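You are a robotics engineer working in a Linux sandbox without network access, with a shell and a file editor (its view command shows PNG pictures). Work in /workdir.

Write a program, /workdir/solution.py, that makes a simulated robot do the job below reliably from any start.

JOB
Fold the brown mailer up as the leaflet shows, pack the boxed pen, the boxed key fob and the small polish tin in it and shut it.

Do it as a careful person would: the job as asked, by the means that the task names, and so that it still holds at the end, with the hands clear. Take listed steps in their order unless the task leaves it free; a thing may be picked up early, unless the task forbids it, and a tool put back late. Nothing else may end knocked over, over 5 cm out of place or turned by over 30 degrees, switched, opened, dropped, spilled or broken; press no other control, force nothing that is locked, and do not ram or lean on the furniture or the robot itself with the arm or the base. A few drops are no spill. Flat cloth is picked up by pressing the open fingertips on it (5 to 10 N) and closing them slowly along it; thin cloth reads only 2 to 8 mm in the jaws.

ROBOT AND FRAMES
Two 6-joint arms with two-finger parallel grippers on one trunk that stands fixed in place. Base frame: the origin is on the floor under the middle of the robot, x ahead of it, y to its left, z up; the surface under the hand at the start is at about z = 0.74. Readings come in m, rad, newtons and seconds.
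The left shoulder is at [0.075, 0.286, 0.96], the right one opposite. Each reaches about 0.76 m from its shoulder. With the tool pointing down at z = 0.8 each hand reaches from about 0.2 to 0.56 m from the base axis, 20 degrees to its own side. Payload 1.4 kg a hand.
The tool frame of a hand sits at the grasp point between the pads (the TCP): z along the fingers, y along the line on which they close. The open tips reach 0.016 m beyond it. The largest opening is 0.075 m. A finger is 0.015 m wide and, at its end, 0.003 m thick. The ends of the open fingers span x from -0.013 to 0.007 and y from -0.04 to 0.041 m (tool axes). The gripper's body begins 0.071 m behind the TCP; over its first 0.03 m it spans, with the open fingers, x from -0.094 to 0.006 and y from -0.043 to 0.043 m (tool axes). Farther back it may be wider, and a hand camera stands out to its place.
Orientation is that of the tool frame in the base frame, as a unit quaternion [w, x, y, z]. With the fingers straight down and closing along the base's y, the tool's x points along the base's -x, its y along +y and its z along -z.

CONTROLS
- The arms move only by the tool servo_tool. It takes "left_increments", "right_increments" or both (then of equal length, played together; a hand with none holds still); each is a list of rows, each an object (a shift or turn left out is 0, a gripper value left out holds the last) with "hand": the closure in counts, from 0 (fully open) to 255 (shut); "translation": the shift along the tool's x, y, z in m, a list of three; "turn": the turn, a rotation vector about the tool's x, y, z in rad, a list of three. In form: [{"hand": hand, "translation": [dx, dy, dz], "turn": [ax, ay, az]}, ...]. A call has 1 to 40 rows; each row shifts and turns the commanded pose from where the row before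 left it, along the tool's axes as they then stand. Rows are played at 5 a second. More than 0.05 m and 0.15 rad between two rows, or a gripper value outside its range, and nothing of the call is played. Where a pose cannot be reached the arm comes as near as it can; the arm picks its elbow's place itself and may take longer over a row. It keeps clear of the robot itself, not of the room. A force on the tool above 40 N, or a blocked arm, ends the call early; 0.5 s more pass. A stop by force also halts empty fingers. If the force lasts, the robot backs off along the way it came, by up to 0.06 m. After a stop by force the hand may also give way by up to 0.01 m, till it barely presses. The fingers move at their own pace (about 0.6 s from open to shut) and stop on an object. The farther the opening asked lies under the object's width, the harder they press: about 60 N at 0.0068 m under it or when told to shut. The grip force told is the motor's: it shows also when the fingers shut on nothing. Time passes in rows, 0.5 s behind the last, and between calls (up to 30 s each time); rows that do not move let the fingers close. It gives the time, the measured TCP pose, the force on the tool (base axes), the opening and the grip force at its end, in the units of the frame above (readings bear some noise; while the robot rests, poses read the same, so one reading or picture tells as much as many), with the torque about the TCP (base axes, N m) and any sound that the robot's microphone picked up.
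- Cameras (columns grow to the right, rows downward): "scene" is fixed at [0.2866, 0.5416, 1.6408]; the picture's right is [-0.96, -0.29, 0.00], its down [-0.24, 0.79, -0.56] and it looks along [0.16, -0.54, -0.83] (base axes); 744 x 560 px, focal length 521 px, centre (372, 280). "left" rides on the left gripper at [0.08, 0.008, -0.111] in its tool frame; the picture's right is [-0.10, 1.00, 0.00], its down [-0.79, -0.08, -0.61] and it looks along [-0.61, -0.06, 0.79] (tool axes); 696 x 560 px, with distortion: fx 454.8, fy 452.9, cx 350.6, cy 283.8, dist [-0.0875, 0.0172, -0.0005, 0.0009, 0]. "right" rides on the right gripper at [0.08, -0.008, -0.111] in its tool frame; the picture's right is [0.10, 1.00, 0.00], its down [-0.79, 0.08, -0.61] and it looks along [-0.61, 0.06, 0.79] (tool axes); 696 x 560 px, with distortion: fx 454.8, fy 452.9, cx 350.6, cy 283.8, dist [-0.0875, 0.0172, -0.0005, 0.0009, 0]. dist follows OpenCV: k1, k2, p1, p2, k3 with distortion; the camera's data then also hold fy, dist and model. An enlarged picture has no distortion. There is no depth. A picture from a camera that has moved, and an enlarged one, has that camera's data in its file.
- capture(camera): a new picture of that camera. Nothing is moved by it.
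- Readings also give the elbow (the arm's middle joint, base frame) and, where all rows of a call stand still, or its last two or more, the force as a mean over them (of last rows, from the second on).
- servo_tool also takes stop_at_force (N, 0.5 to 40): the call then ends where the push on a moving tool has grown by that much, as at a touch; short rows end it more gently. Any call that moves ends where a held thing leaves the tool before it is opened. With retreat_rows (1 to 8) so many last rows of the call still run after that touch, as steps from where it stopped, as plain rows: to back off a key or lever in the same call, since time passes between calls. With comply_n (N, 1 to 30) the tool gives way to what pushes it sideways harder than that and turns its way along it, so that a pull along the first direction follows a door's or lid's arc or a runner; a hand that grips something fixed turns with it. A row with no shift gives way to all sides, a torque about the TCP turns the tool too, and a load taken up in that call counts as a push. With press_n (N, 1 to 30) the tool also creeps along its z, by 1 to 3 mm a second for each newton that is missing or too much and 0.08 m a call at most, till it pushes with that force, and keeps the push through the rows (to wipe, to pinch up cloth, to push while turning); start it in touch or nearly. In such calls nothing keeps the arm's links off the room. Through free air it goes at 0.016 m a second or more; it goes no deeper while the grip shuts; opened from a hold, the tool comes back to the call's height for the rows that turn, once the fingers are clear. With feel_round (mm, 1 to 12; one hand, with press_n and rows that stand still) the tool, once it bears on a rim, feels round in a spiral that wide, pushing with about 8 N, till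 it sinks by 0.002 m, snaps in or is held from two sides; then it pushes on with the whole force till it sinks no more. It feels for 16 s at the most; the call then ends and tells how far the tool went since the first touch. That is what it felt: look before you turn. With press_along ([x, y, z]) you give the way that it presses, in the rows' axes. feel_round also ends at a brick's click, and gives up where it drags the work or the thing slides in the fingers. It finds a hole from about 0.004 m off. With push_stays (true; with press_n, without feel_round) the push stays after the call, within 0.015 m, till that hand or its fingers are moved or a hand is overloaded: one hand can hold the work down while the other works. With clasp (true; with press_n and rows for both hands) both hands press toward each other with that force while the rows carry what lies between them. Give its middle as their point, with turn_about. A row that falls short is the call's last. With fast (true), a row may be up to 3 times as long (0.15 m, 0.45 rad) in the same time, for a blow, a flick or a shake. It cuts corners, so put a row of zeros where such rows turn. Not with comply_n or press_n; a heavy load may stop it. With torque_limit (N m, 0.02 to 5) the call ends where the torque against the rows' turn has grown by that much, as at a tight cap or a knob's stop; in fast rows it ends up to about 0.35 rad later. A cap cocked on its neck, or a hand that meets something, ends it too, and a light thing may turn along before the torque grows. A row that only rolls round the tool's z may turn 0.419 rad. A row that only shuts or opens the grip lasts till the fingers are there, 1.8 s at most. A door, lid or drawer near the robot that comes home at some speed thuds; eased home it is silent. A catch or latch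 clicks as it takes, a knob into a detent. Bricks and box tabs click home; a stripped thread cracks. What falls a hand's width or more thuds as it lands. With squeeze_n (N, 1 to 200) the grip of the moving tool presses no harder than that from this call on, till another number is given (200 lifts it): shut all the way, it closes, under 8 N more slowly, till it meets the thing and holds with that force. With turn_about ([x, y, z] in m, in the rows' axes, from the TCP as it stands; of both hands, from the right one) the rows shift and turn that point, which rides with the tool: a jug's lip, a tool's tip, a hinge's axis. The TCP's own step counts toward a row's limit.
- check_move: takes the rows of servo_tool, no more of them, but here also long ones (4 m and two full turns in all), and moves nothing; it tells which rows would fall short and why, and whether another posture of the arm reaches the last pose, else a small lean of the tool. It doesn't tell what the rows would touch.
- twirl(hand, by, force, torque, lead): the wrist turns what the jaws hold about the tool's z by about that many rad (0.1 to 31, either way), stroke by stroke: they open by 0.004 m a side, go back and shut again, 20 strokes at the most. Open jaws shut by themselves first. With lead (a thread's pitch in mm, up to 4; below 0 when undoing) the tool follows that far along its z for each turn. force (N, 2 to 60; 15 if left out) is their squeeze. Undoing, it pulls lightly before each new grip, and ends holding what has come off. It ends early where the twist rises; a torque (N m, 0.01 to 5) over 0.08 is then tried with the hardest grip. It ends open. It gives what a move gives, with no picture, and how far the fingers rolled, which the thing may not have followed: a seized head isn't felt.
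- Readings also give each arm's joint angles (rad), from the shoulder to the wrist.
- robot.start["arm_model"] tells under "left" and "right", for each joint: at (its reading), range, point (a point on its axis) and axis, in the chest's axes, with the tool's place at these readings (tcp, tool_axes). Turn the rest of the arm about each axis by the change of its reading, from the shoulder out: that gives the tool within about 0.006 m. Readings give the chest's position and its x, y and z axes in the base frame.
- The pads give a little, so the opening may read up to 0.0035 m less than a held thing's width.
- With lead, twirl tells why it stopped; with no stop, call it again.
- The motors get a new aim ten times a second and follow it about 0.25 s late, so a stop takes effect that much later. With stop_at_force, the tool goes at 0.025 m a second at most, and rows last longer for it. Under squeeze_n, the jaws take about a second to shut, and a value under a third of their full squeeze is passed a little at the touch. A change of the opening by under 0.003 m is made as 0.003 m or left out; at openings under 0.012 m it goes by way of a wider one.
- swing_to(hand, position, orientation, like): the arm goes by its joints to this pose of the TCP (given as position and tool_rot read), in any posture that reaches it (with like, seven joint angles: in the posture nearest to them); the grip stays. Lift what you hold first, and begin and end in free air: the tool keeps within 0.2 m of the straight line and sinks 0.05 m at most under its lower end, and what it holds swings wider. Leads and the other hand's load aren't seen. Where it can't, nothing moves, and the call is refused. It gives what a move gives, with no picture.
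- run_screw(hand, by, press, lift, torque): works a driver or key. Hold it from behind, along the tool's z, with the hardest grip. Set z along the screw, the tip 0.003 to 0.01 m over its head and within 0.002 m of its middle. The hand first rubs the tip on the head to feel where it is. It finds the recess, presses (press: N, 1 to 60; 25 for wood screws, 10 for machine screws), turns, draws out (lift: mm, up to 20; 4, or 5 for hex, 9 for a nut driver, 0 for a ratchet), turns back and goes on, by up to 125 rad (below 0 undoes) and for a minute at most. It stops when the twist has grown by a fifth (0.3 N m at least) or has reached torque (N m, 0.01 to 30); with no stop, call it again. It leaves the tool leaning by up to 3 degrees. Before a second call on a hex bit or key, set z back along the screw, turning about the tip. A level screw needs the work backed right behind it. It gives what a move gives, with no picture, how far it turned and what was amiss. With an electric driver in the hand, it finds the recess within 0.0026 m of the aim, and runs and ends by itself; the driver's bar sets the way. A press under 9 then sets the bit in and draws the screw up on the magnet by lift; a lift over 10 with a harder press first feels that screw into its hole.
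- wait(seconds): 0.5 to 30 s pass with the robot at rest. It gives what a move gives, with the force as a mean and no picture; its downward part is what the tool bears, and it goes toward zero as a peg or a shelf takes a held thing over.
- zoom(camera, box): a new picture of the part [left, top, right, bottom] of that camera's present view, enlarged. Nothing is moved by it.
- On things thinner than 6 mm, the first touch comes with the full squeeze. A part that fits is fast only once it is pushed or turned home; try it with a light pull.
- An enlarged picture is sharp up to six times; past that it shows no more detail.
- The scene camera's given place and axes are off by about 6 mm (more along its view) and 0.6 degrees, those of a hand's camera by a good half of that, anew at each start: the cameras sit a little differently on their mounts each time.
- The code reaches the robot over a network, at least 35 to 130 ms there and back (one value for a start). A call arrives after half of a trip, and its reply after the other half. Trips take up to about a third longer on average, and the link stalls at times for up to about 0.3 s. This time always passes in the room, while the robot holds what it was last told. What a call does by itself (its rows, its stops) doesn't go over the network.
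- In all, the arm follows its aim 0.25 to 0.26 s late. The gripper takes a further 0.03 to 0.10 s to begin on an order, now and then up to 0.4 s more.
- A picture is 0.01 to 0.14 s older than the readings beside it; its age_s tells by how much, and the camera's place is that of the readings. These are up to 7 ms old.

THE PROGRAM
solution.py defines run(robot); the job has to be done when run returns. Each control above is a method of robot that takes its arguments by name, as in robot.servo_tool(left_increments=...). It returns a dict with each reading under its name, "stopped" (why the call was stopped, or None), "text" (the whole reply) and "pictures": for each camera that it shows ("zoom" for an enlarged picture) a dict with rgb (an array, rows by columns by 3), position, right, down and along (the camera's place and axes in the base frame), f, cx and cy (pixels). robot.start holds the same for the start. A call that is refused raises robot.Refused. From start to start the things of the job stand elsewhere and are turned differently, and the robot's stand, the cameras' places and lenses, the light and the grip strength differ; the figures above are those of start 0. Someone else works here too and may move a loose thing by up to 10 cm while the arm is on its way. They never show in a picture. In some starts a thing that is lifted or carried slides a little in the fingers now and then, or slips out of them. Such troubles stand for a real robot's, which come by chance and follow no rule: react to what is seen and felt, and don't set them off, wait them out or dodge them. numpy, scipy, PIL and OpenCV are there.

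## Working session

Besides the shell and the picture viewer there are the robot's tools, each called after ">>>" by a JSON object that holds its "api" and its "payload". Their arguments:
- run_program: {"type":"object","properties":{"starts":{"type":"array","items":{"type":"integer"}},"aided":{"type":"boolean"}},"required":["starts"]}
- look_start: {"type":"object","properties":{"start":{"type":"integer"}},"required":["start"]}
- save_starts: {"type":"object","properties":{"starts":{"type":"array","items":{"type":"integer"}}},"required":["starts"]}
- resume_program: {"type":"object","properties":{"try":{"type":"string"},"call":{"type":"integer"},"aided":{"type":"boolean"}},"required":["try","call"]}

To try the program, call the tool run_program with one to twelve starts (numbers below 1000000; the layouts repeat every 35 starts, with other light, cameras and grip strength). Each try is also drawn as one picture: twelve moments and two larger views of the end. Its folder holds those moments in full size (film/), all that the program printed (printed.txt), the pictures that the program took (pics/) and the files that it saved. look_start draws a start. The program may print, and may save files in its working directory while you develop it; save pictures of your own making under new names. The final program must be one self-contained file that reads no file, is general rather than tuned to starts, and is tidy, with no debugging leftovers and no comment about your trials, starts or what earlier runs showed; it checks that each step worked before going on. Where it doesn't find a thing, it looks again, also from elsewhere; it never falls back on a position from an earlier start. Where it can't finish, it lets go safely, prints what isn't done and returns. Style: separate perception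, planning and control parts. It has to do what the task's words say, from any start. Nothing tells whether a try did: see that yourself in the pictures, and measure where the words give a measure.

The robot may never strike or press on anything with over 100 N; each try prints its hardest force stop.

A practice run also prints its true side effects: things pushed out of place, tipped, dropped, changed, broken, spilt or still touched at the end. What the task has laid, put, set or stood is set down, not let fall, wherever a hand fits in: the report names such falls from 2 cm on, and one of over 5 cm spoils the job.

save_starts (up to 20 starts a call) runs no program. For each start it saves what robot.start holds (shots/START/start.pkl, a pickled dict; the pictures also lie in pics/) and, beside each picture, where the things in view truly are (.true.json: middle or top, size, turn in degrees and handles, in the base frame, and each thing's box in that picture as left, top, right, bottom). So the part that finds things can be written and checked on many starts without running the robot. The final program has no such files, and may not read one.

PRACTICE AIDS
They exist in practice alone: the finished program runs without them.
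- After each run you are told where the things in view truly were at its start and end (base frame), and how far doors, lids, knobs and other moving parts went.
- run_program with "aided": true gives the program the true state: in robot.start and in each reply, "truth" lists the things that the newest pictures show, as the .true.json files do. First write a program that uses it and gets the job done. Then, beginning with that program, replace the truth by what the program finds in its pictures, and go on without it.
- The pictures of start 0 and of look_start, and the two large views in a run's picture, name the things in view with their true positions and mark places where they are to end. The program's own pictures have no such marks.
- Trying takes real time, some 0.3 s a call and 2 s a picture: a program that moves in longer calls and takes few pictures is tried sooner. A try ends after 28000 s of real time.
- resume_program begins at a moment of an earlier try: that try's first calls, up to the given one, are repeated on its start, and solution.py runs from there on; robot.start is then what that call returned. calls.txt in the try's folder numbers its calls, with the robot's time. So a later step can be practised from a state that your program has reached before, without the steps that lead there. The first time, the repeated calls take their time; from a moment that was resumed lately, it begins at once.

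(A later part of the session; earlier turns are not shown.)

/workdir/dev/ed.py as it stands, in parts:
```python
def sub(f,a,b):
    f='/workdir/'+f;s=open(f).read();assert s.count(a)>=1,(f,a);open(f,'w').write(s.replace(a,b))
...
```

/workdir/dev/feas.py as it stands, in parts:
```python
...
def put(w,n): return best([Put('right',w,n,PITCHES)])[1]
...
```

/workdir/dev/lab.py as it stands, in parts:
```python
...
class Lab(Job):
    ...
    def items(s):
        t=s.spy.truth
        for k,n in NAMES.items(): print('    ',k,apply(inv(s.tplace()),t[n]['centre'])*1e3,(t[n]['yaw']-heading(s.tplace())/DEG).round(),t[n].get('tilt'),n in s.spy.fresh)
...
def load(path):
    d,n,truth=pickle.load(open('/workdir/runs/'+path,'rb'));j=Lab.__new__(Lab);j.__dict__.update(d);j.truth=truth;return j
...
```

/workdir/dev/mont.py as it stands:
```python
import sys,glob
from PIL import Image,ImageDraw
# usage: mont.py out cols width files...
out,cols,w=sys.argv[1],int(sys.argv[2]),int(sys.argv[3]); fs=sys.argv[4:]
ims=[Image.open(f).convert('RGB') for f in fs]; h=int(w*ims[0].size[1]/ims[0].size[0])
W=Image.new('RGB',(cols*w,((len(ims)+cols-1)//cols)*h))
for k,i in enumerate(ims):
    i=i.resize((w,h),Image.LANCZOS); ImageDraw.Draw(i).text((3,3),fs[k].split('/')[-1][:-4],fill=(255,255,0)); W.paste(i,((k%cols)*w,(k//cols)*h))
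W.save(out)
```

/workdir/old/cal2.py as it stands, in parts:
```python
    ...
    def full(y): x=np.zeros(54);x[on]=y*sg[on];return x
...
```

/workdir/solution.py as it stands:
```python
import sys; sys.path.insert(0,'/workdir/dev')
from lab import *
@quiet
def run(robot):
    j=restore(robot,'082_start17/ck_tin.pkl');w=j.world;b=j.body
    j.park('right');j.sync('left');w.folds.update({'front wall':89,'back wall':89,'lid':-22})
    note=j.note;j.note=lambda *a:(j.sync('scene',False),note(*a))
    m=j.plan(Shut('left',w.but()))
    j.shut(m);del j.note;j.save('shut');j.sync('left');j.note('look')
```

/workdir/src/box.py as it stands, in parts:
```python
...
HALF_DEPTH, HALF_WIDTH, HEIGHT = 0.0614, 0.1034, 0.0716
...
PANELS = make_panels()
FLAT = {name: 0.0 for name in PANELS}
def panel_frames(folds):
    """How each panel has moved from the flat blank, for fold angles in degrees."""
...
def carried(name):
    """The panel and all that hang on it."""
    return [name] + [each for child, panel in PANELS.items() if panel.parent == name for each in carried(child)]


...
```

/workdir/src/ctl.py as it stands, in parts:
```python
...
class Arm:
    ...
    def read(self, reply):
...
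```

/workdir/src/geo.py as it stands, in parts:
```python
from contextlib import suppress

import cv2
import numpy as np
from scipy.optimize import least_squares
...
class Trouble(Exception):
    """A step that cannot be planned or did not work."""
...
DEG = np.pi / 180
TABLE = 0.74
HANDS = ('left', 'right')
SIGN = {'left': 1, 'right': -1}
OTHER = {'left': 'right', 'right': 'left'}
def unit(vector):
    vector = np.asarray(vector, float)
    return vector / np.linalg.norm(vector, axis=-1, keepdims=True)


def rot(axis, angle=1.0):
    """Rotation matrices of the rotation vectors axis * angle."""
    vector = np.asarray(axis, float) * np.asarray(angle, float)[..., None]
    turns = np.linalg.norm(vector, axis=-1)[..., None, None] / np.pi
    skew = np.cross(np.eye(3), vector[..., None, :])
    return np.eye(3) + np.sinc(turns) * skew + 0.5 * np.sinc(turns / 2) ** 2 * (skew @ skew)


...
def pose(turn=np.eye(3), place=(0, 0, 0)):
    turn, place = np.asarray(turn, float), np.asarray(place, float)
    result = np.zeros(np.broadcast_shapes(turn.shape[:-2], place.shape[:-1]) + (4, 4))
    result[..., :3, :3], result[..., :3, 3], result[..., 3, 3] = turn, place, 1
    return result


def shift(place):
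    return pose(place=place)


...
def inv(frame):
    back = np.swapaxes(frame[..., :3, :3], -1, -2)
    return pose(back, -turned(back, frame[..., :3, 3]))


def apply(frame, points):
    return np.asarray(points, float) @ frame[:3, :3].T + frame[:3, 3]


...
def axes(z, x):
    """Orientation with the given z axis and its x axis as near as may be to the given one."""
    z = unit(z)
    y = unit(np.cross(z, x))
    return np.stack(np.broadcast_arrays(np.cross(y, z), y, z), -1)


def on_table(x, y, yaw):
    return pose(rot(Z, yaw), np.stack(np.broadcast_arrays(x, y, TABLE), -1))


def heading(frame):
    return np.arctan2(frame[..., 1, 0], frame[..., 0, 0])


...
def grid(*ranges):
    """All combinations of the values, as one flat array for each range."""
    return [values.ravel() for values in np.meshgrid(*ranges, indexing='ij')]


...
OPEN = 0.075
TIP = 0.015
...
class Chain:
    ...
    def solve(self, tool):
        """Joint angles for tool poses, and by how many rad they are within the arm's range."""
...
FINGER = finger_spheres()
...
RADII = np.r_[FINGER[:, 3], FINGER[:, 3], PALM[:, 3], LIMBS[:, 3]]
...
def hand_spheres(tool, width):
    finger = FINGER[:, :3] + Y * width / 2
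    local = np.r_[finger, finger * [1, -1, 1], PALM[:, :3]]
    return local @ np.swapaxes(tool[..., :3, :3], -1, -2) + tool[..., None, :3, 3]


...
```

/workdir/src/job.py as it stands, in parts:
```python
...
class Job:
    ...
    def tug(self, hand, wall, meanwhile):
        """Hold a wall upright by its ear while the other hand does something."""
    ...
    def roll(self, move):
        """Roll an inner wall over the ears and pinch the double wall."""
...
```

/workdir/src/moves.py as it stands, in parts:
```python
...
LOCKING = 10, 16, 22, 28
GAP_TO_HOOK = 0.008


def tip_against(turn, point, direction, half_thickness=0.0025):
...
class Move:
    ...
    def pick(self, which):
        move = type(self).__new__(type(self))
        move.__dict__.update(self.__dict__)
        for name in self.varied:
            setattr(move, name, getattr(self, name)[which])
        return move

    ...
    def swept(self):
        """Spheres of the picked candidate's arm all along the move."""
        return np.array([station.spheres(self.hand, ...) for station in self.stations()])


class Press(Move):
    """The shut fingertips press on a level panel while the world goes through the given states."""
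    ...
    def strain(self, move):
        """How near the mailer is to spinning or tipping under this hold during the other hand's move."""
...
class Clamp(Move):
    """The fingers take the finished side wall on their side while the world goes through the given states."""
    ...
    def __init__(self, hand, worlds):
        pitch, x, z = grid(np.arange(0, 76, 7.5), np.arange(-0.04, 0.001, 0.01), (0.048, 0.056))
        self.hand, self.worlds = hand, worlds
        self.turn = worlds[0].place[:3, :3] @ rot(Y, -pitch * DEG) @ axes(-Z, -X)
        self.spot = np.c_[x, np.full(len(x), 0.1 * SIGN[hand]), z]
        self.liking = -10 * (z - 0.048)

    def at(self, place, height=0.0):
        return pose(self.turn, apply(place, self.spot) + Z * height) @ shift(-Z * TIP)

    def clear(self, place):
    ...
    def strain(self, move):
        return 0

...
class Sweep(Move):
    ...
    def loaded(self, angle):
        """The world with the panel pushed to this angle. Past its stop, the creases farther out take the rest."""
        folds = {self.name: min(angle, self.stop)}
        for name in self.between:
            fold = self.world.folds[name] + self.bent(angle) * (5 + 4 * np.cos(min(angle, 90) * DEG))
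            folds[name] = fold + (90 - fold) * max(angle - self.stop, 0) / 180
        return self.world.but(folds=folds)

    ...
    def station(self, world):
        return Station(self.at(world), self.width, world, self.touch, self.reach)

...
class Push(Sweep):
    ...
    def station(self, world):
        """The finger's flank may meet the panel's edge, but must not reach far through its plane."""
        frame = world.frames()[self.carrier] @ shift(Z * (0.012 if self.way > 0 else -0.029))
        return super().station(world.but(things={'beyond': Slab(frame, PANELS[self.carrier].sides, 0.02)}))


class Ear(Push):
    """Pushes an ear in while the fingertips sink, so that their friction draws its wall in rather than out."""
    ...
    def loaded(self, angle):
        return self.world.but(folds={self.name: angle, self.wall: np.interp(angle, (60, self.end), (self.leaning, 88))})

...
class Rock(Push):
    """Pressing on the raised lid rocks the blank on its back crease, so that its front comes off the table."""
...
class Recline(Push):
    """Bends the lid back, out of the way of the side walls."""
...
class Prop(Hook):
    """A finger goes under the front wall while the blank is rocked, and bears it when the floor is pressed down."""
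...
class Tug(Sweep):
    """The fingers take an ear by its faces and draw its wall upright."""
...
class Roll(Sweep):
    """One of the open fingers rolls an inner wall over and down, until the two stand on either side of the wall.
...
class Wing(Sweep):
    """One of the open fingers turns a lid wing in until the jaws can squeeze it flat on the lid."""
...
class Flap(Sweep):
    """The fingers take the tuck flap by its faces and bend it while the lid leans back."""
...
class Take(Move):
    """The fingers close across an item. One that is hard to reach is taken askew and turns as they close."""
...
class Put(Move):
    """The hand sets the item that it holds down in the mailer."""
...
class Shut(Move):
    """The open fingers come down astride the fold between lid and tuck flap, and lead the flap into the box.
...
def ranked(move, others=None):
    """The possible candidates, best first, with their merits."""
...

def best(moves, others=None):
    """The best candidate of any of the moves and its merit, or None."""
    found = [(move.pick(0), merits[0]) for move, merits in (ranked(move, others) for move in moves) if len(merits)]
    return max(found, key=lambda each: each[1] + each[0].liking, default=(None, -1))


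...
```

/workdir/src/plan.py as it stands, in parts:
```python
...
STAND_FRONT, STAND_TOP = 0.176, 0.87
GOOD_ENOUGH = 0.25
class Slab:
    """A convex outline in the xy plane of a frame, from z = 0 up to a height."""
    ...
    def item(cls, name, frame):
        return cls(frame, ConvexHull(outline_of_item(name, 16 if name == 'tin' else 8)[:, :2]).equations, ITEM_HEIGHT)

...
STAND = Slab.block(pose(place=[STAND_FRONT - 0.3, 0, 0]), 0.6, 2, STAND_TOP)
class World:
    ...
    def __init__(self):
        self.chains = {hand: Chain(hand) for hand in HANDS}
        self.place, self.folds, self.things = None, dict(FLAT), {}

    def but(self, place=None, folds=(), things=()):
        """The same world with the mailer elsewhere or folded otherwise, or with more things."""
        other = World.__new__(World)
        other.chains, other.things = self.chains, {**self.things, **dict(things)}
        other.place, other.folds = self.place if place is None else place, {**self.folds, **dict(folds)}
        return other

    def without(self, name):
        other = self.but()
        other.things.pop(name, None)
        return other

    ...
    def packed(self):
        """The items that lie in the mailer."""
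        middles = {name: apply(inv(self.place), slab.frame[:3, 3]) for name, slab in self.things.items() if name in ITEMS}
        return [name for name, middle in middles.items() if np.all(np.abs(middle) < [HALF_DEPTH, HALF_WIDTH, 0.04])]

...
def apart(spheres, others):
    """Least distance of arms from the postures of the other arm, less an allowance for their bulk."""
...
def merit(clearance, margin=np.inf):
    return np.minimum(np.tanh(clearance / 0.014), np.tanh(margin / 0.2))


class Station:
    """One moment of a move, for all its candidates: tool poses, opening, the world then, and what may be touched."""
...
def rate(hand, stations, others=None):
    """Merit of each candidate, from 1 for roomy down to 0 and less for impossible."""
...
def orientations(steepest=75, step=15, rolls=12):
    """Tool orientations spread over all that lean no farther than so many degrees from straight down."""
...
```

```bash
cd /workdir; for n in 067 068 069 070 071 072 073 075 076; do echo "== $n"; sed -n '5,40p' runs/${n}_start17/solution.py | cut -c1-220; done | head -90; echo; sed -E 's/ (L|R)(FE|BE)[=~][0-9]+//g' runs/074_start17/log.txt | cut -c1-190 | awk 'NR%2==1' | head -40; python3 - <<'E'
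import pickle,sys
sys.path.insert(0,'dev')
from lab import *
j=load('082_start17/ck_tin.pkl')
for k in ('brown mailer','lid','left lid wing','boxed pen'): print(j.truth[k])
E
```

```text
== 067
    j=restore(robot,'052_start17/ck_side.pkl');w=j.world;b=j.body
    j.let_go()
    j.tug('left','back wall',lambda:j.fold(j.plan(Recline('right',w.but(),-14))))
    j.tug('left','front wall')
    j.save('tugged')
    j.crease('left outer wall',wall_moves,38,58);j.save('sides')
    m=j.brace([(Roll('right',w.but(),'right'),FLOOR_SPOTS)]);j.tell(m);j.roll(m)
    b.bear('right',-10*Z);j.let_go();j.sync();j.m=m;j.save('pinched')
    j.tug('left','front wall');j.tug('left','back wall');j.save('upright')
    m2=j.plan(Roll('left',w.but(),'left'));j.roll(m2);j.m2=m2;j.save('both')
    b.look('left')
    b.bear('right',0*Z);b.grip('right',.03,squeeze_n=200);j.note('open',m);b.pinch('right',25);j.note('pinch',m)
    b.look('right')
    for h in HANDS: b.grip(h,.06,squeeze_n=200);j.note('open',m)
    j.save('open')
== 068
    j=restore(robot,'067_start17/ck_both.pkl');w=j.world;b=j.body;m=j.m2;a=j.arms['left'];P=w.place
    b.bear('right',0*Z);b.grip('right',.03,squeeze_n=200)
    b.grip('left',.016);j.note('loose',m)
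    def T(pitch,u,z): return P@pose(rot(Y,-pitch*DEG)@axes(-Z,-X),[u,.1,z])@shift(-Z*TIP)
    for p,z in ((50,.04),(50,.01),(45,.01),(55,.02)): print(p,z,a.chain.solve(T(p,.025,z))[1])
    b.go('left',T(20,.0,.035),T(50,.025,.035));j.note('pitched',m)
    b.look('left')
    for z in (.027,.022,.017,.012):
        b.go('left',T(50,.025,z),step=.003);j.note('z %.3f'%z,m)
    j.save('low')
    for f in (8,16,24):
        b.bear('left',-f*Z);j.note('f %d'%f,m)
    b.look('left')
    for s in (8,15,25):
        b.pinch('left',s);j.note('pinch %.4f'%a.width,m)
    b.look('left')
    b.grip('left',.05,squeeze_n=200);j.note('open',m)
    b.bear('left',0*Z);b.go('left',T(50,.025,.03));j.note('up',m)
== 069
    j=restore(robot,'067_start17/ck_pinched.pkl');w=j.world;b=j.body;m=j.m;a=j.arms['right']
    b.bear('right',0*Z);b.grip('right',OPEN,squeeze_n=200);m.stiffer=1
    back=np.linspace(228,150,10)
    b.follow('right',[m.at(m.loaded(x)) for x in back],[m.push(x)*.4 for x in back]);j.note('back',m)
    w.folds=m.loaded(150).folds;j.sync()
    def finish():
        j.save('held')
        for part in (back[::-1][:5],back[::-1][5:]):
            b.follow('right',[m.at(m.loaded(x)) for x in part],[m.push(x) for x in part]);j.note('on',m)
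        b.go('right',m.astride(),step=.005);j.note('astride',m)
        b.pinch('right',30);j.note('pinch %.4f'%a.width,m)
        b.pinch('right',30);j.note('pinch %.4f'%a.width,m)
    j.tug('left','back wall',finish)
    j.tug('left','front wall');j.save('upright')
    m2=j.plan(Roll('left',w.but(),'left'));j.roll(m2);j.m2=m2;j.save('both')
    b.look('left')
    for h in HANDS: b.grip(h,.06,squeeze_n=200);j.note('open',m)
    j.save('open')
== 070
    j=restore(robot,'067_start17/ck_upright.pkl');w=j.world;b=j.body;a=j.arms['left'];P=w.place
    m=Roll('left',w.but(),'left').pick(0)
    m.turn=P[:3,:3]@rot(Y,-45*DEG)@axes(-Z,-X);m.side=np.sign(m.turn[:,1]@m.inside);m.spot=np.array([.033,.231,0])
    j.engage(m);j.sweep(m)
    b.go('left',m.astride(),step=.005);j.note('astride',m)
    b.bear('right',0*Z);b.grip('right',.035,squeeze_n=200)
    b.grip('left',.03);j.note('closer',m);j.save('astride')
    for z in (.004,.008):
        b.go('left',shift(-Z*z)@m.astride(),step=.003);j.note('z %.3f'%z,m)
    for f in (8,16,24):
        b.bear('left',-f*Z);j.note('f %d'%f,m)
    j.save('pressed');b.look('left')
    for s in (8,15,25):
        b.pinch('left',s);j.note('pinch %.4f'%a.width,m)
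    b.look('left')
    b.grip('left',.05,squeeze_n=200);j.note('open',m)
    b.bear('left',0*Z);b.go('left',m.astride());j.note('up',m)
== 071
    j=restore(robot,'070_start17/ck_astride.pkl');w=j.world;b=j.body;a=j.arms['left'];P=w.place
    m=Roll('left',w.but(),'left').pick(0)
    m.turn=P[:3,:3]@rot(Y,-45*DEG)@axes(-Z,-X);m.side=np.sign(m.turn[:,1]@m.inside);m.spot=np.array([.033,.231,0])
    b.go('left',shift(-Z*.004)@m.astride(),step=.003)
    b.bear('left',-18*Z);j.note('f',m)
    j.save('pressed')
    for s in (6,12,20,30,45):
        b.pinch('left',s);j.note('pinch %d %.4f'%(s,a.width),m)
    b.look('left');j.save('pinched')
    b.grip('left',.05,squeeze_n=200);j.note('open',m)
    b.bear('left',0*Z);b.go('left',shift(Z*.01)@m.astride());j.note('up',m)
== 072
    j=restore(robot,'070_start17/ck_astride.pkl');w=j.world;b=j.body;a=j.arms['left'];P=w.place
    m=Roll('left',w.but(),'left').pick(0)
    m.turn=P[:3,:3]@rot(Y,-45*DEG)@axes(-Z,-X);m.side=np.sign(m.turn[:,1]@m.inside);m.spot=np.array([.033,.231,0])
    b.bear('left',0*Z)
    b.pinch('left',20);j.note('pinch %.4f'%a.width,m)

Press right  0 z [ 1.8  5.8 -7.9] x [-9.6 -0.8 -2.8] spot [-30.  30.   3.] f0.00 1.31
  in 372 651s [-1.9  3.4  2.4] F[ 0.8 -4.7 -4.9] k1.0 (0.429 0.151 0.741 y6 t0) FW=77 BW=69 L=9 ROW=45 RWT=18
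  off 375 658s [-0.8  2.6  0.6] F[-0.   0.1 -0.8] k1.0 (0.429 0.151 0.741 y6 t0) FW=77 BW=69 L=9 ROW=45 RWT=18
  in 385 666s [-0.4  5.3  1.7] F[-0.3 -4.9 -3. ] k1.0 (0.429 0.151 0.741 y6 t0) FW=77 BW=69 L=9 ROW=45 RWT~18
  off 388 673s [-0.2  3.3  1.2] F[-0.1 -0.1 -1.2] k1.7 (0.429 0.151 0.741 y6 t0) FW=77 BW=69 L=9 LOW=4 ROW=45 RWT~18
  in 396 682s [-2.5  4.4 -0.5] F[ 2.  -3.5 -3.4] k1.0 (0.429 0.151 0.741 y6 t0) FW=77 BW=69 L=9 LOW=4 ROW=45 RWT~18
  stage 398 686s [-2.4  2.   1.7] F[ 2.6 -3.2 -4.3] k1.6 (0.429 0.151 0.741 y6 t0) FW=77 BW=69 L~9 LOW=38 LWT=9 LIW=8 ROW=45 RWT~18
  stage 400 689s [-2.7 -0.1  1.3] F[ 1.8 -2.2 -3.1] k1.5 (0.429 0.151 0.741 y6 t0) FW=77 BW=69 L~9 LOW=69 LWT=8 LIW=7 ROW=45 RWT~18
  stage 402 692s [-3.9 -3.1  3.9] F[ 2.4 -3.2 -6.3] k1.7 (0.429 0.151 0.741 y6 t0) FW=77 BW=69 L=9 LOW=93 LWT=13 LIW=12 ROW=45 RWT~18
  off 405 697s [ 2.4  3.4 -0.2] F[-0.  -0.8 -0.8] k1.5 (0.430 0.151 0.741 y6 t0) FW=77 BW=69 L=9 LOW=45 ROW=45 RWT~18
Press left  0 z [ 4.2 -0.4 -9.1] x [-8.4 -4.  -3.7] spot [10. 30.  3.] f0.00 0.83
  in 421 727s [ 2.2 -1.   4.7] F[ 0.9  0.5 -1.7] k1.0 (0.430 0.152 0.741 y6 t0) FW=77 BW=69 L~9 LOW=45 ROW=46 RWT=26 RIW=5
  stage 423 730s [1.2 1.4 3.8] F[ 0.2  0.4 -0.9] k0.5 (0.430 0.152 0.741 y6 t0) FW=77 BW=69 L~9 LOW=45 ROW=84 RWT=24 RIW=4
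  stage 425 734s [1.1 1.2 6.2] F[ 0.3  0.6 -2.2] k0.6 (0.430 0.152 0.741 y6 t0) FW=77 BW=69 L~9 LOW=45 ROW=92 RWT=45 RIW=13
  stage 427 737s [3.8 4.5 8.3] F[ 0.9 -0.6 -5.4] k1.2 (0.430 0.152 0.741 y6 t0) FW=77 BW=69 L~8 LOW=45 ROW=93 RWT=36 RIW=74
  settled 430 740s [ 6.8 11.5 13.2] F[ 3.  -3.9 -9.6] k2.0 (0.430 0.152 0.741 y6 t0) FW=77 BW=69 L~8 LOW=45 ROW=92 RWT=23 RIW=98
Tug left back wall 92 z [ 8.2  0.  -5.7] x [-5.7 -0.  -8.2] spot [107.  134.    1.5] f0.00 
  drawn 441 762s [ 9.2  2.2 10.5] F[ -5.6  -0.3 -10.5] k1.0 (0.427 0.158 0.741 y8 t0) FW~78 BW=72 L~9 LOW=44 ROW=90 RWT=22 RIW=110
  off 448 772s [0.7 4.5 2.7] F[-0.3 -0.1  0.3] k1.0 (0.428 0.159 0.742 y8 t0) FW~77 BW~76 L~7 LOW=44 ROW=90 RWT=27 RIW=112
  grasp 0.0023 453 782s [-2.7  2.5 -0.2] F[0.  1.2 0.2] k1.0 (0.428 0.163 0.742 y8 t0) FW~79 BW~78 L~7 LOW=44 ROW=90 RWT=35 RIW=114
  pinch 0.0195 457 788s [14.2 16.9 21.2] F[ 3.7  1.1 -6.4] k2.0 (0.427 0.163 0.741 y9 t0) FW~79 BW~81 L~7 LOW=44 ROW=90 RWT=42 RIW=116
Tug left front wall 92 z [ 2.6  0.  -9.7] x [-9.7  0.  -2.6] spot [-107.   134.     1.5] f0.00 
  drawn 469 806s [-5.3  2.8 -3.9] F[ 1.4  0.  -9.9] k1.0 (0.434 0.166 0.741 y4 t0) FW=82 BW~83 L~7 LOW=44 ROW=90 RWT=58 RIW=121
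  off 476 813s [-1.2  2.5  1.5] F[ 0.1 -0.2 -1.9] k1.0 (0.433 0.166 0.743 y4 t1) FW~83 BW=82 L~8 LOW=44 ROW=90 RWT=60 RIW=120
  press 24 0.0090 479 818s [13.7 10.3 13.3] F[  3.7   0.8 -27.3] k2.0 (0.433 0.164 0.744 y5 t1) FW~83 BW=82 L~9 LOW=43 ROW=90 RWT=63 RIW=117
  again 0.0085 483 824s [2.7 3.9 2.3] F[-0.4 -0.6 -0.3] k2.0 (0.424 0.158 0.742 y5 t0) FW~83 BW=82 L~9 LOW=41 ROW=90 RWT=62 RIW=118
  loose 487 834s [4.2 6.3 5.2] F[  5.8  -0.2 -30.4] k2.0 (0.424 0.157 0.742 y6 t1) FW~83 BW=83 L~9 LOW=41 ROW=90 RWT=72 RIW=103
  press 35 0.0085 493 844s [2.3 5.3 6.3] F[ 10.4   2.3 -40.3] k2.0 (0.421 0.158 0.742 y5 t0) FW~84 BW=83 L~8 LOW=40 ROW=90 RWT=68 RIW=112
  loose 494 845s [2.7 6.3 5.4] F[  7.9   0.3 -38.2] k2.0 (0.421 0.158 0.745 y5 t2) FW~84 BW=84 L~9 LOW=40 ROW=90 RWT=80 RIW=99
NO MOVE
  File "solution.py", line 9, in run
  File "/workdir/src/job.py", line 223, in plan
    ~~~~~~~~~^^^^^^
    if m is None: print('NO MOVE');raise Trouble('no move')
geo.Trouble: no move
real 405
{'name': 'brown mailer', 'centre': [0.454, 0.146, 0.741], 'size': [0.206, 0.123, 0.003], 'yaw': -84.0, 'tilt': 0, 'foot_top_z': [0.74, 0.743]}
{'name': 'brown mailer lid', 'centre': [0.538, 0.155, 0.868], 'moves': 'turns', 'axis': [0.1, -0.99, 0.0], 'pivot': [0.516, 0.152, 0.812], 'now': -21.9, 'shut_open': [90.0, 0.0]}
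{'name': 'brown mailer left lid wing', 'centre': [0.505, 0.241, 0.878], 'handles': [[0.485, 0.236, 0.9]], 'moves': 'turns', 'axis': [0.38, 0.04, 0.92], 'pivot': [0.528, 0.246, 0.866], 'now': 96.1, 'shut_open': [90.0, 0.0]}
{'name': 'boxed pen', 'centre': [0.486, 0.152, 0.751], 'size': [0.034, 0.14, 0.016], 'yaw': 5.0, 'tilt': 0, 'foot_top_z': [0.743, 0.759]}
```

```bash
cd /workdir; ls runs/082_start17/pics/*left.png runs/082_start17/pics/*right.png | head -20; python3 dev/mont.py /tmp/a.png 3 520 start0/pics/000_left.png $(ls runs/082_start17/pics/*left.png | tail -1) $(ls runs/082_start17/pics/*right.png | tail -1) $(ls runs/027_start17/pics/*left.png | head -2)  $(ls runs/082_start17/pics/*scene.png | tail -1); cat start0/pics/000_left.json | head -c 900; cat /tmp/feas2.txt | tail -32
```

```text
runs/082_start17/pics/643_left.png
runs/082_start17/pics/673_right.png
runs/082_start17/pics/684_right.png
runs/082_start17/pics/692_right.png
runs/082_start17/pics/695_right.png
runs/082_start17/pics/708_right.png
runs/082_start17/pics/713_right.png
runs/082_start17/pics/722_right.png
runs/082_start17/pics/725_right.png
runs/082_start17/pics/738_right.png
runs/082_start17/pics/742_right.png
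runs/082_start17/pics/751_right.png
runs/082_start17/pics/754_right.png
runs/082_start17/pics/767_right.png
runs/082_start17/pics/770_left.png
runs/082_start17/pics/777_left.png
runs/082_start17/pics/781_left.png
runs/082_start17/pics/785_left.png
runs/082_start17/pics/789_left.png
runs/082_start17/pics/793_left.png
{"position": [0.1826, 0.0728, 1.0986], "right": [0.1149, 0.9932, -0.0153], "down": [0.7858, -0.0815, 0.6131], "along": [0.6077, -0.0825, -0.7898], "f": 454.8, "cx": 350.6, "cy": 283.8, "fy": 452.9, "dist": [-0.0875, 0.0172, -0.0005, 0.0009, 0], "model": "radial", "age_s": 0.047}0.47 0.14   0    0  9  6  6  1  6  3  5
0.39 0.14  15    3  9  5  5  5  5  4  5
0.43 0.14  15    3  9  6  5  4  5  3  6
0.47 0.14  15    2  9  6  5  4  5  .  6
0.39 0.14  30    .  9  6  5  5  .  .  6
0.43 0.14  30    1  9  6  5  4  4  .  6
0.47 0.14  30    3  9  6  5  5  4  .  4
0.39 0.14  45    .  9  6  4  .  .  .  3
0.43 0.14  45    .  9  7  5  5  2  .  .
0.47 0.14  45    1  9  5  5  1  3  .  .
0.39 0.21 -30    0  9  6  5  .  5  4  2
0.43 0.21 -30    .  9  6  6  .  5  4  3
0.47 0.21 -30    .  9  5  7  .  4  4  4
0.39 0.21 -15    3  9  5  6  .  4  4  4
0.43 0.21 -15    0  9  5  6  .  5  5  4
0.47 0.21 -15    .  9  6  6  .  4  4  4
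0.39 0.21   0    4  9  5  6  3  5  5  5
0.43 0.21   0    4  9  6  6  2  5  4  6
0.47 0.21   0    0  9  4  6  .  5  4  5
0.39 0.21  15    1  9  6  6  5  4  4  5
0.43 0.21  15    3  9  6  5  4  4  3  6
0.47 0.21  15    1  9  6  5  3  3  .  6
0.39 0.21  30    .  9  5  5  4  .  .  6
0.43 0.21  30    3  9  5  5  5  4  .  5
0.47 0.21  30    2  9  5  4  3  2  .  2
0.39 0.21  45    .  9  6  4  3  .  .  1
0.43 0.21  45    .  9  5  3  4  1  .  .
0.47 0.21  45    1  9  .  5  2  1  .  .
0.39 0.28 -30    0  9  5  5  .  5  4  .
0.43 0.28 -30    .  9  5  6  .  4  4  4
0.47 0.28 -30    .  9  5  6  .  2  4  4
0.39 0.28 -15    2  9  5  6  .  3  4  4
```

View /tmp/a.png

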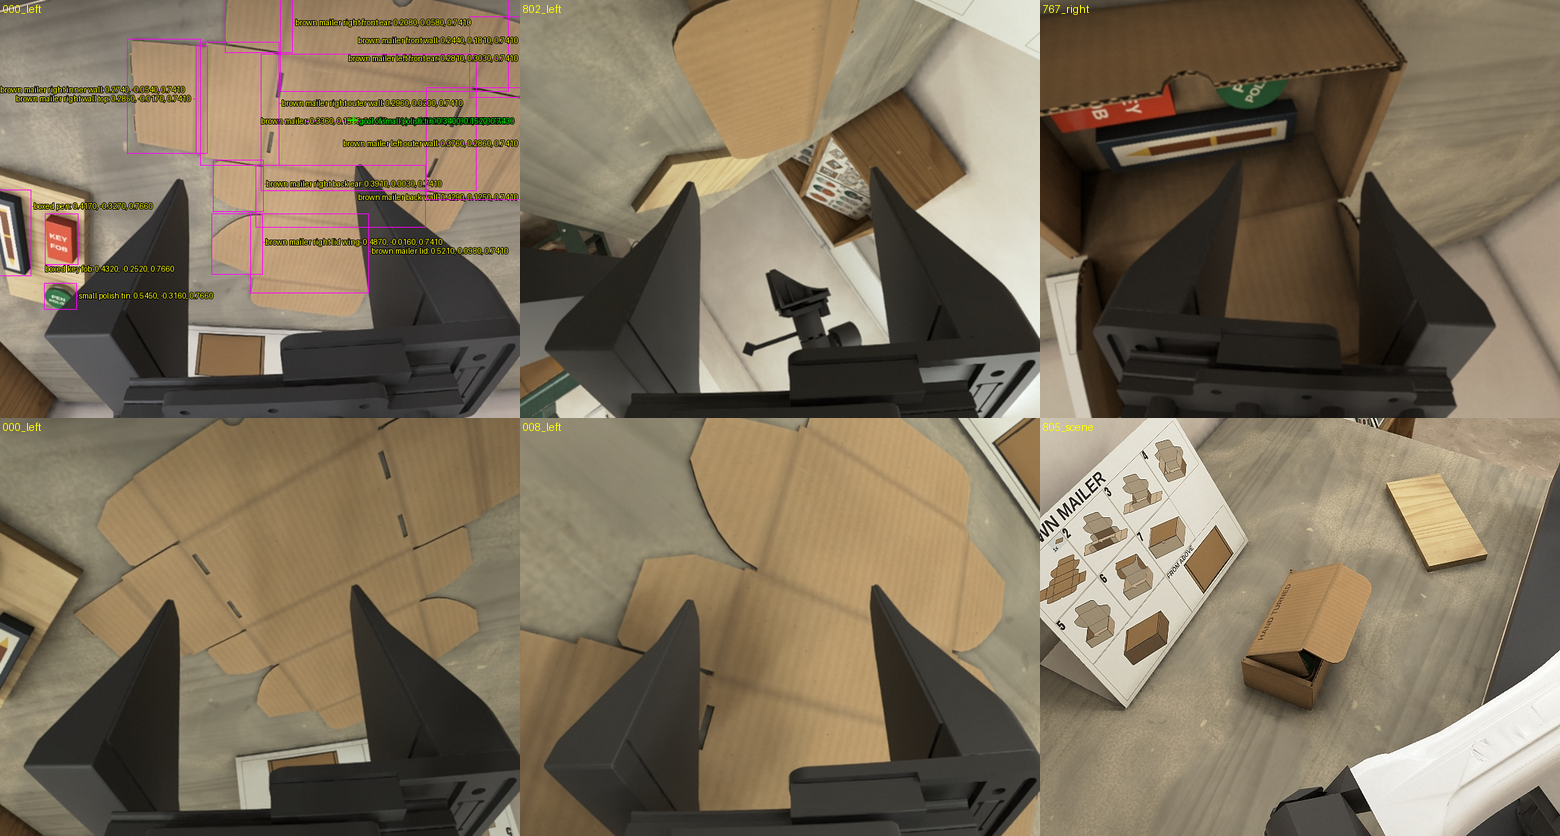

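```bash
cd /workdir; pkill -f feas.py; cat /tmp/feas2.txt | tail -12; cp -r src old/src_v1; cp dev/lab.py old/lab_v1.py; cat dev/ed.py
python3 - <<'E'
import sys;sys.path.insert(0,'dev')
from ed import sub
# ---- plan.py
sub('src/plan.py',"""        self.place, self.folds, self.things = None, dict(FLAT), {}
""","""        self.place, self.folds, self.things, self.table_edge = None, dict(FLAT), {}, STAND_FRONT
""")
sub('src/plan.py',"""        other.chains, other.things = self.chains, {**self.things, **dict(things)}
""","""        other.chains, other.table_edge, other.things = self.chains, self.table_edge, {**self.things, **dict(things)}
""")
sub('src/plan.py',"""    def without(self, name):""","""    def moved(self, place):
        \"\"\"The same world with the mailer and its contents elsewhere.\"\"\"
        motion = place @ inv(self.place)
        return self.but(place, things={name: Slab.item(name, motion @ self.things[name].frame) for name in self.packed()})

    def without(self, name):""")
s=open('src/plan.py').read()
s+='''

def rim_of(folds, spacing=0.02):
    """Points all along the panels' edges, in the mailer's frame."""
    points = []
    for name, frame in panel_frames(folds).items():
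        outline = np.c_[PANELS[name].outline, np.zeros(len(PANELS[name].outline))]
        for first, last in zip(outline, np.roll(outline, -1, 0)):
            count = int(np.linalg.norm(last - first) / spacing) + 1
            points.append(apply(frame, np.linspace(first, last, count, endpoint=False)))
    return np.concatenate(points)


def room_for(world, places):
    """How far the mailer would stay from the other things, the stand and the table's edge at each of the places."""
    points = rim_of(world.folds) @ np.swapaxes(places[:, :3, :3], 1, 2) + places[:, None, :3, 3]
    points[..., 2] = np.maximum(points[..., 2], TABLE + 0.009)
    slabs = [STAND] + [slab for name, slab in world.things.items() if name not in world.packed()]
    corners = places[:, 0, 3] - HALF_DEPTH * places[:, 0, 0] - HALF_WIDTH * np.abs(places[:, 0, 1])
    return np.min([slab.distance(points.astype(np.float32)).min(1) for slab in slabs] + [corners + 0.02 - world.table_edge], 0)


def places_between(first, last, count):
    ends = [(*place[:2, 3], heading(place)) for place in (first, last)]
    return on_table(*np.linspace(*ends, count).T)


def places_near(world, favourite):
    """Places to which the mailer can slide, those near the favourite x, y and yaw first, and well spread."""
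    scale, here = np.array([0.025, 0.06, 12]), [*world.place[:2, 3], heading(world.place) / DEG]
    spots = np.column_stack(grid(np.arange(0.32, 0.51, 0.0125), np.arange(0.1, 0.35, 0.015), np.arange(-35, 61, 5)))
    costs = np.linalg.norm((spots - favourite) / scale, axis=1) + 0.15 * np.linalg.norm((spots - here) / scale, axis=1)
    spots = spots[np.argsort(costs)]
    spots = spots[room_for(world, on_table(*(spots * [1, 1, DEG]).T)) > 0.018]
    least = min(room_for(world, world.place[None])[0], 0.012) - 0.002
    while len(spots):
        place = on_table(*spots[0] * [1, 1, DEG])
        reached = room_for(world, places_between(world.place, place, 9)).min() > least
        if reached:
            yield place
        spots = spots[np.linalg.norm((spots - spots[0]) / scale, axis=1) > (0.8 if reached else 0.5)]


def hidden(points, eye, spheres, radii=RADII):
    """For each posture, whether each of the points lies behind one of its spheres."""
    rays, centres = points - eye, spheres - eye
    along = centres @ np.swapaxes(unit(rays), -1, -2)
    across = (centres ** 2).sum(-1)[..., None] - along ** 2
    before = (along > 0) & (along < np.linalg.norm(rays, axis=-1)[..., None, :])
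    return ((across < radii[:, None] ** 2) & before).any(-2)
'''
open('src/plan.py','w').write(s)

# ---- moves.py
sub('src/moves.py',"""        self.turn = worlds[0].place[:3, :3] @ rot(Y, -pitch * DEG) @ axes(-Z, -X)
        self.spot = np.c_[x, np.full(len(x), 0.1 * SIGN[hand]), z]
        self.liking = -10 * (z - 0.048)

    def at(self, place, height=0.0):
        return pose(self.turn, apply(place, self.spot) + Z * height) @ shift(-Z * TIP)
""","""        self.turn = rot(Y, -pitch * DEG) @ axes(-Z, -X)
        self.spot = np.c_[x, np.full(len(x), 0.1 * SIGN[hand]), z]
        self.liking = -10 * (z - 0.048)

    def at(self, place, height=0.0):
        return place @ pose(self.turn, self.spot + Z * height) @ shift(-Z * TIP)
""")
s=open('src/moves.py').read()
s=s[:s.index('def best(moves')]
s+='''def best(move, others=None):
    """The best candidate of the move, after its score."""
    move, merits = ranked(move, others)
    return (merits[0] + move.liking[0], move.pick(0)) if len(merits) else NO_PLAN


def best_pair(move, holder, tries=14):
    """The best candidates of a move and of the other hand's hold that keep clear of each other, after their score."""
    move, merits = ranked(move)
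    if not len(merits):
        return NO_PLAN
    holder, hold_merits = ranked(holder)
    plan = NO_PLAN
    if len(hold_merits):
        some = np.unique(np.geomspace(1, len(hold_merits), 500).astype(int) - 1)
        holder, hold_merits = holder.pick(some), hold_merits[some]
        held = np.array([station.spheres(holder.hand, ...) for station in holder.stations()[:2]])
        for k in np.unique(np.geomspace(1, len(merits), tries).astype(int) - 1):
            one = move.pick(k)
            if merits[k] + one.liking + holder.liking.max() <= plan[0]:
                break
            both = np.minimum(np.minimum(hold_merits, merits[k]), merit(apart(held, one.swept()).min(0)))
            scores = np.where(both > GOOD_ENOUGH, both + holder.liking + one.liking - holder.strain(one), -np.inf)
            if scores.max() > plan[0]:
                plan = scores.max(), one, holder.pick(scores.argmax())
    return plan


class Gaze(Move):
    """The hand's camera looks from free air at a point, which shows so many rad above the picture's middle."""
    varied = ('tools', 'liking')

    def __init__(self, hand, world, point, mount, distances, steepest, above):
        turns = orientations(steepest, 15)
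        which, distance = grid(range(len(turns)), distances)
        cameras = pose(turns[which] @ rot(X, -above), point - turns[which][:, :, 2] * distance[:, None])
        self.hand, self.world, self.tools, self.liking = hand, world, cameras @ inv(mount), np.zeros(len(which))

    def stations(self):
        return [Station(tools, OPEN, self.world) for tools in (self.tools, self.tools @ shift(Z * 0.03))]


# ======================================================================================================================
# Planning: the next moves towards each goal. A plan is its score followed by its moves.
# ======================================================================================================================

FLOOR_SPOTS = [(x, y) for x in (-0.03, -0.01, 0.01, 0.03) for y in (-0.08, -0.03, 0.03, 0.08)]


def top(plans):
    return max(plans, key=lambda plan: plan[0])


def side_spots(hand):
    return [(x, y * SIGN[hand]) for x in (-0.04, -0.02, 0, 0.02, 0.04) for y in (0.125, 0.145, 0.165)]


def pressed(move, spots=()):
    """Plan for the move while the other hand presses on the floor or on one of the further spots."""
    return best_pair(move, Press(OTHER[move.hand], move.worlds(), FLOOR_SPOTS + list(spots)))


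def clamped(move):
    return best_pair(move, Clamp(OTHER[move.hand], move.worlds()))


def edge_height(world, carrier, spot):
    return apply(panel_frames(world.folds)[carrier], np.r_[spot, 0])[2]


def plan_back_wall(world, peak):
    spots = [(0.2372, 0.112), (0.2345, 0.1195)]
    hook = partial(Hook, 'left', world, 'back wall', 'left lid wing', spots=spots, outward=(0.94, 0.34))
    if edge_height(world, 'left lid wing', spots[0]) < GAP_TO_HOOK:
        return pressed(hook(30))
    return pressed(hook(90)) if world.folds['back wall'] < 22 else pressed(hook(peak, width=0.032), side_spots('right'))


def plan_rocking(world):
    """One hand rocks the blank, the other props the front wall, and the first then presses the floor down."""
    plans = [NO_PLAN]
    for hand in HANDS:
        score, *rock = best(Rock(hand, world))
        if rock:
            prop = Prop(OTHER[hand], *rock)
            prop = prop.pick(rate(prop.hand, prop.stations()[:1], rock[0].swept()) > GOOD_ENOUGH)
            other, *pair = best_pair(prop, Press(hand, prop.worlds(), [(x, y) for x, y in FLOOR_SPOTS if abs(x) < 0.02]))
            plans.append((min(score + 0.5, other), *rock, *pair))
    return top(plans)


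def plan_front_wall(world, peak):
    spots = [(-0.1315, y) for y in (-0.075, -0.04, 0.04, 0.075)]
    hook = partial(Hook, world=world, name='front wall', carrier='front wall', spots=spots, outward=(-1, 0))
    if world.folds['front wall'] < 22:
        return top(pressed(hook(hand, end=90)) for hand in HANDS)
    return top(pressed(hook(hand, end=peak, width=0.032), side_spots(OTHER[hand])) for hand in HANDS)


def plan_ear(name, world, peak):
    side = name.split()[0]
    return pressed(Ear(side, world, name, peak), side_spots(OTHER[side]))


def plan_tug(wall, world):
    """One hand draws a wall upright; where the lid leans over the side walls' way, the other bends it back meanwhile."""
    plans = [best(Tug(hand, world, wall)) for hand in HANDS]
    if wall == 'back wall' and world.folds['lid'] > 2:
        for k, (score, *tug) in enumerate(plans):
            if tug:
                drawn = tug[0].loaded(tug[0].end)
                other, *recline = best(Recline(OTHER[tug[0].hand], drawn, -14), tug[0].swept())
                plans[k] = (min(score, other) if recline else score - 0.5, *tug, *recline)
    return top(plans)


def plan_side_wall(side, world):
    carrier, spots = f'{side} inner wall', [(x, 0.249 * SIGN[side]) for x in (0, -0.03, 0.03)]
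    hook = partial(Hook, side, world, f'{side} outer wall', carrier, spots=spots, outward=(0, SIGN[side]))
    if edge_height(world, carrier, spots[0]) < GAP_TO_HOOK:
        return pressed(hook(30))
    plan = pressed(hook(105))
    return plan if plan[0] > 0.3 else top([plan, pressed(hook(76))])


def is_locked(side, world):
    return sum(world.folds[name] for name in carried(f'{side} outer wall')) > 255


def plan_roll(side, world):
    return (clamped if is_locked(OTHER[side], world) else pressed)(Roll(side, world))


def plan_wing(side, world):
    return clamped(Wing(side, world))


def plan_flap(world):
    return top(clamped(Flap(hand, world)) for hand in HANDS)


def plan_packing(name, world):
    for hand in HANDS[::-1]:
        take, merits = ranked(Take(hand, world, name))
        pitches, first = np.unique(take.pitch, return_index=True)
        score, *put = best(Put(hand, world, name, pitches, (merits + take.liking)[first] - 1)) if len(first) else NO_PLAN
        if put:
            return score, take.pick(first[list(pitches).index(put[0].pitch)]), put[0]
    return NO_PLAN


def plan_shutting(world):
    return top(best(Shut(hand, world)) for hand in HANDS)


def plan_drag(world, goal):
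    """Holds with which the mailer slides to the goal: a clamp on a finished wall, or else a press of each hand."""
    worlds = [world.moved(place) for place in places_between(world.place, goal, 3)]
    if any(is_locked(side, world) for side in HANDS):
        return top(best(Clamp(side, worlds)) for side in HANDS if is_locked(side, world))
    scores, presses = [], []
    for hand in HANDS[::-1]:
        flat = edge_height(world, f'{hand} inner wall', (0, 0.249 * SIGN[hand])) < 0.004
        spots = [(x, y * SIGN[hand]) for x in (-0.02, 0, 0.03) for y in ((0.07, 0.14, 0.21) if flat else (0.04, 0.08))]
        press = Press(hand, worlds, spots, [-abs(abs(y) - 0.14) - abs(x) for x, y in spots])
        score, *press = best(press, presses[0].swept() if presses else None)
        if not press:
            return NO_PLAN
        scores, presses = scores + [score], presses + press
    return min(scores), *presses


def plan_lookout(hand, world, points, mount, joints, eyes, others):
    """A pose near the present joints from which the hand sees the points, out of the way of the other cameras."""
    middle = (points.min(0) + points.max(0)) / 2
    gaze, merits = ranked(Gaze(hand, world, middle, mount, (0.35, 0.43), 60, 0.26), others)
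    if not len(merits):
        raise Trouble(f'the {hand} hand finds no place to look from')
    cameras, spheres = gaze.tools @ mount, gaze.stations()[0].spheres(hand, ...)
    local = (points - cameras[:, None, :3, 3]) @ cameras[:, :3, :3]
    own = slice(2 * len(FINGER) + 12)
    seen = ~hidden(local, 0, apply(inv(mount), hand_spheres(np.eye(4), OPEN)[own]), RADII[own] + 0.004)
    seen &= np.all(np.abs(local[..., :2]) < local[..., 2:] * [0.72, 0.58], -1)
    covered = sum(hidden(points, eye, spheres[:, RADII > 0.008], RADII[RADII > 0.008] + 0.02).mean(1) for eye in eyes)
    alike = np.max(unit(cameras[:, :3, 3] - middle) @ unit(np.array(eyes) - middle).T, 1)
    far = np.linalg.norm((world.chains[hand].solve(gaze.tools)[0] - joints) * [1, 1, 1, 0.5, 0.5, 0.3], axis=1)
    return gaze.tools[np.argmax(merits + 2 * seen.mean(1) - 4 * covered - 5 * np.maximum(alike - 0.8, 0) - 0.2 * far)]
'''
s=s.replace("GAP_TO_HOOK = 0.008\n","GAP_TO_HOOK = 0.008\nNO_PLAN = -np.inf,\n")
open('src/moves.py','w').write(s)
sub('src/geo.py',"from contextlib import suppress\n","from contextlib import suppress\nfrom functools import partial\nfrom itertools import islice\n")
E
```

```text
0.47 0.21  30    2  9  5  4  3  2  .  2
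0.39 0.21  45    .  9  6  4  3  .  .  1
0.43 0.21  45    .  9  5  3  4  1  .  .
0.47 0.21  45    1  9  .  5  2  1  .  .
0.39 0.28 -30    0  9  5  5  .  5  4  .
0.43 0.28 -30    .  9  5  6  .  4  4  4
0.47 0.28 -30    .  9  5  6  .  2  4  4
0.39 0.28 -15    2  9  5  6  .  3  4  4
0.43 0.28 -15    0  9  5  6  .  3  4  4
0.47 0.28 -15    .  9  5  6  .  3  5  4
0.39 0.28   0    4  9  4  6  0  4  4  4
0.43 0.28   0    0  9  4  6  .  3  5  5
def sub(f,a,b):
    f='/workdir/'+f;s=open(f).read();assert s.count(a)>=1,(f,a);open(f,'w').write(s.replace(a,b))
def between(f,a,b,new):
    f='/workdir/'+f;s=open(f).read();i=s.index(a);k=s.index(b,i) if b else len(s);open(f,'w').write(s[:i]+new+s[k:])
```

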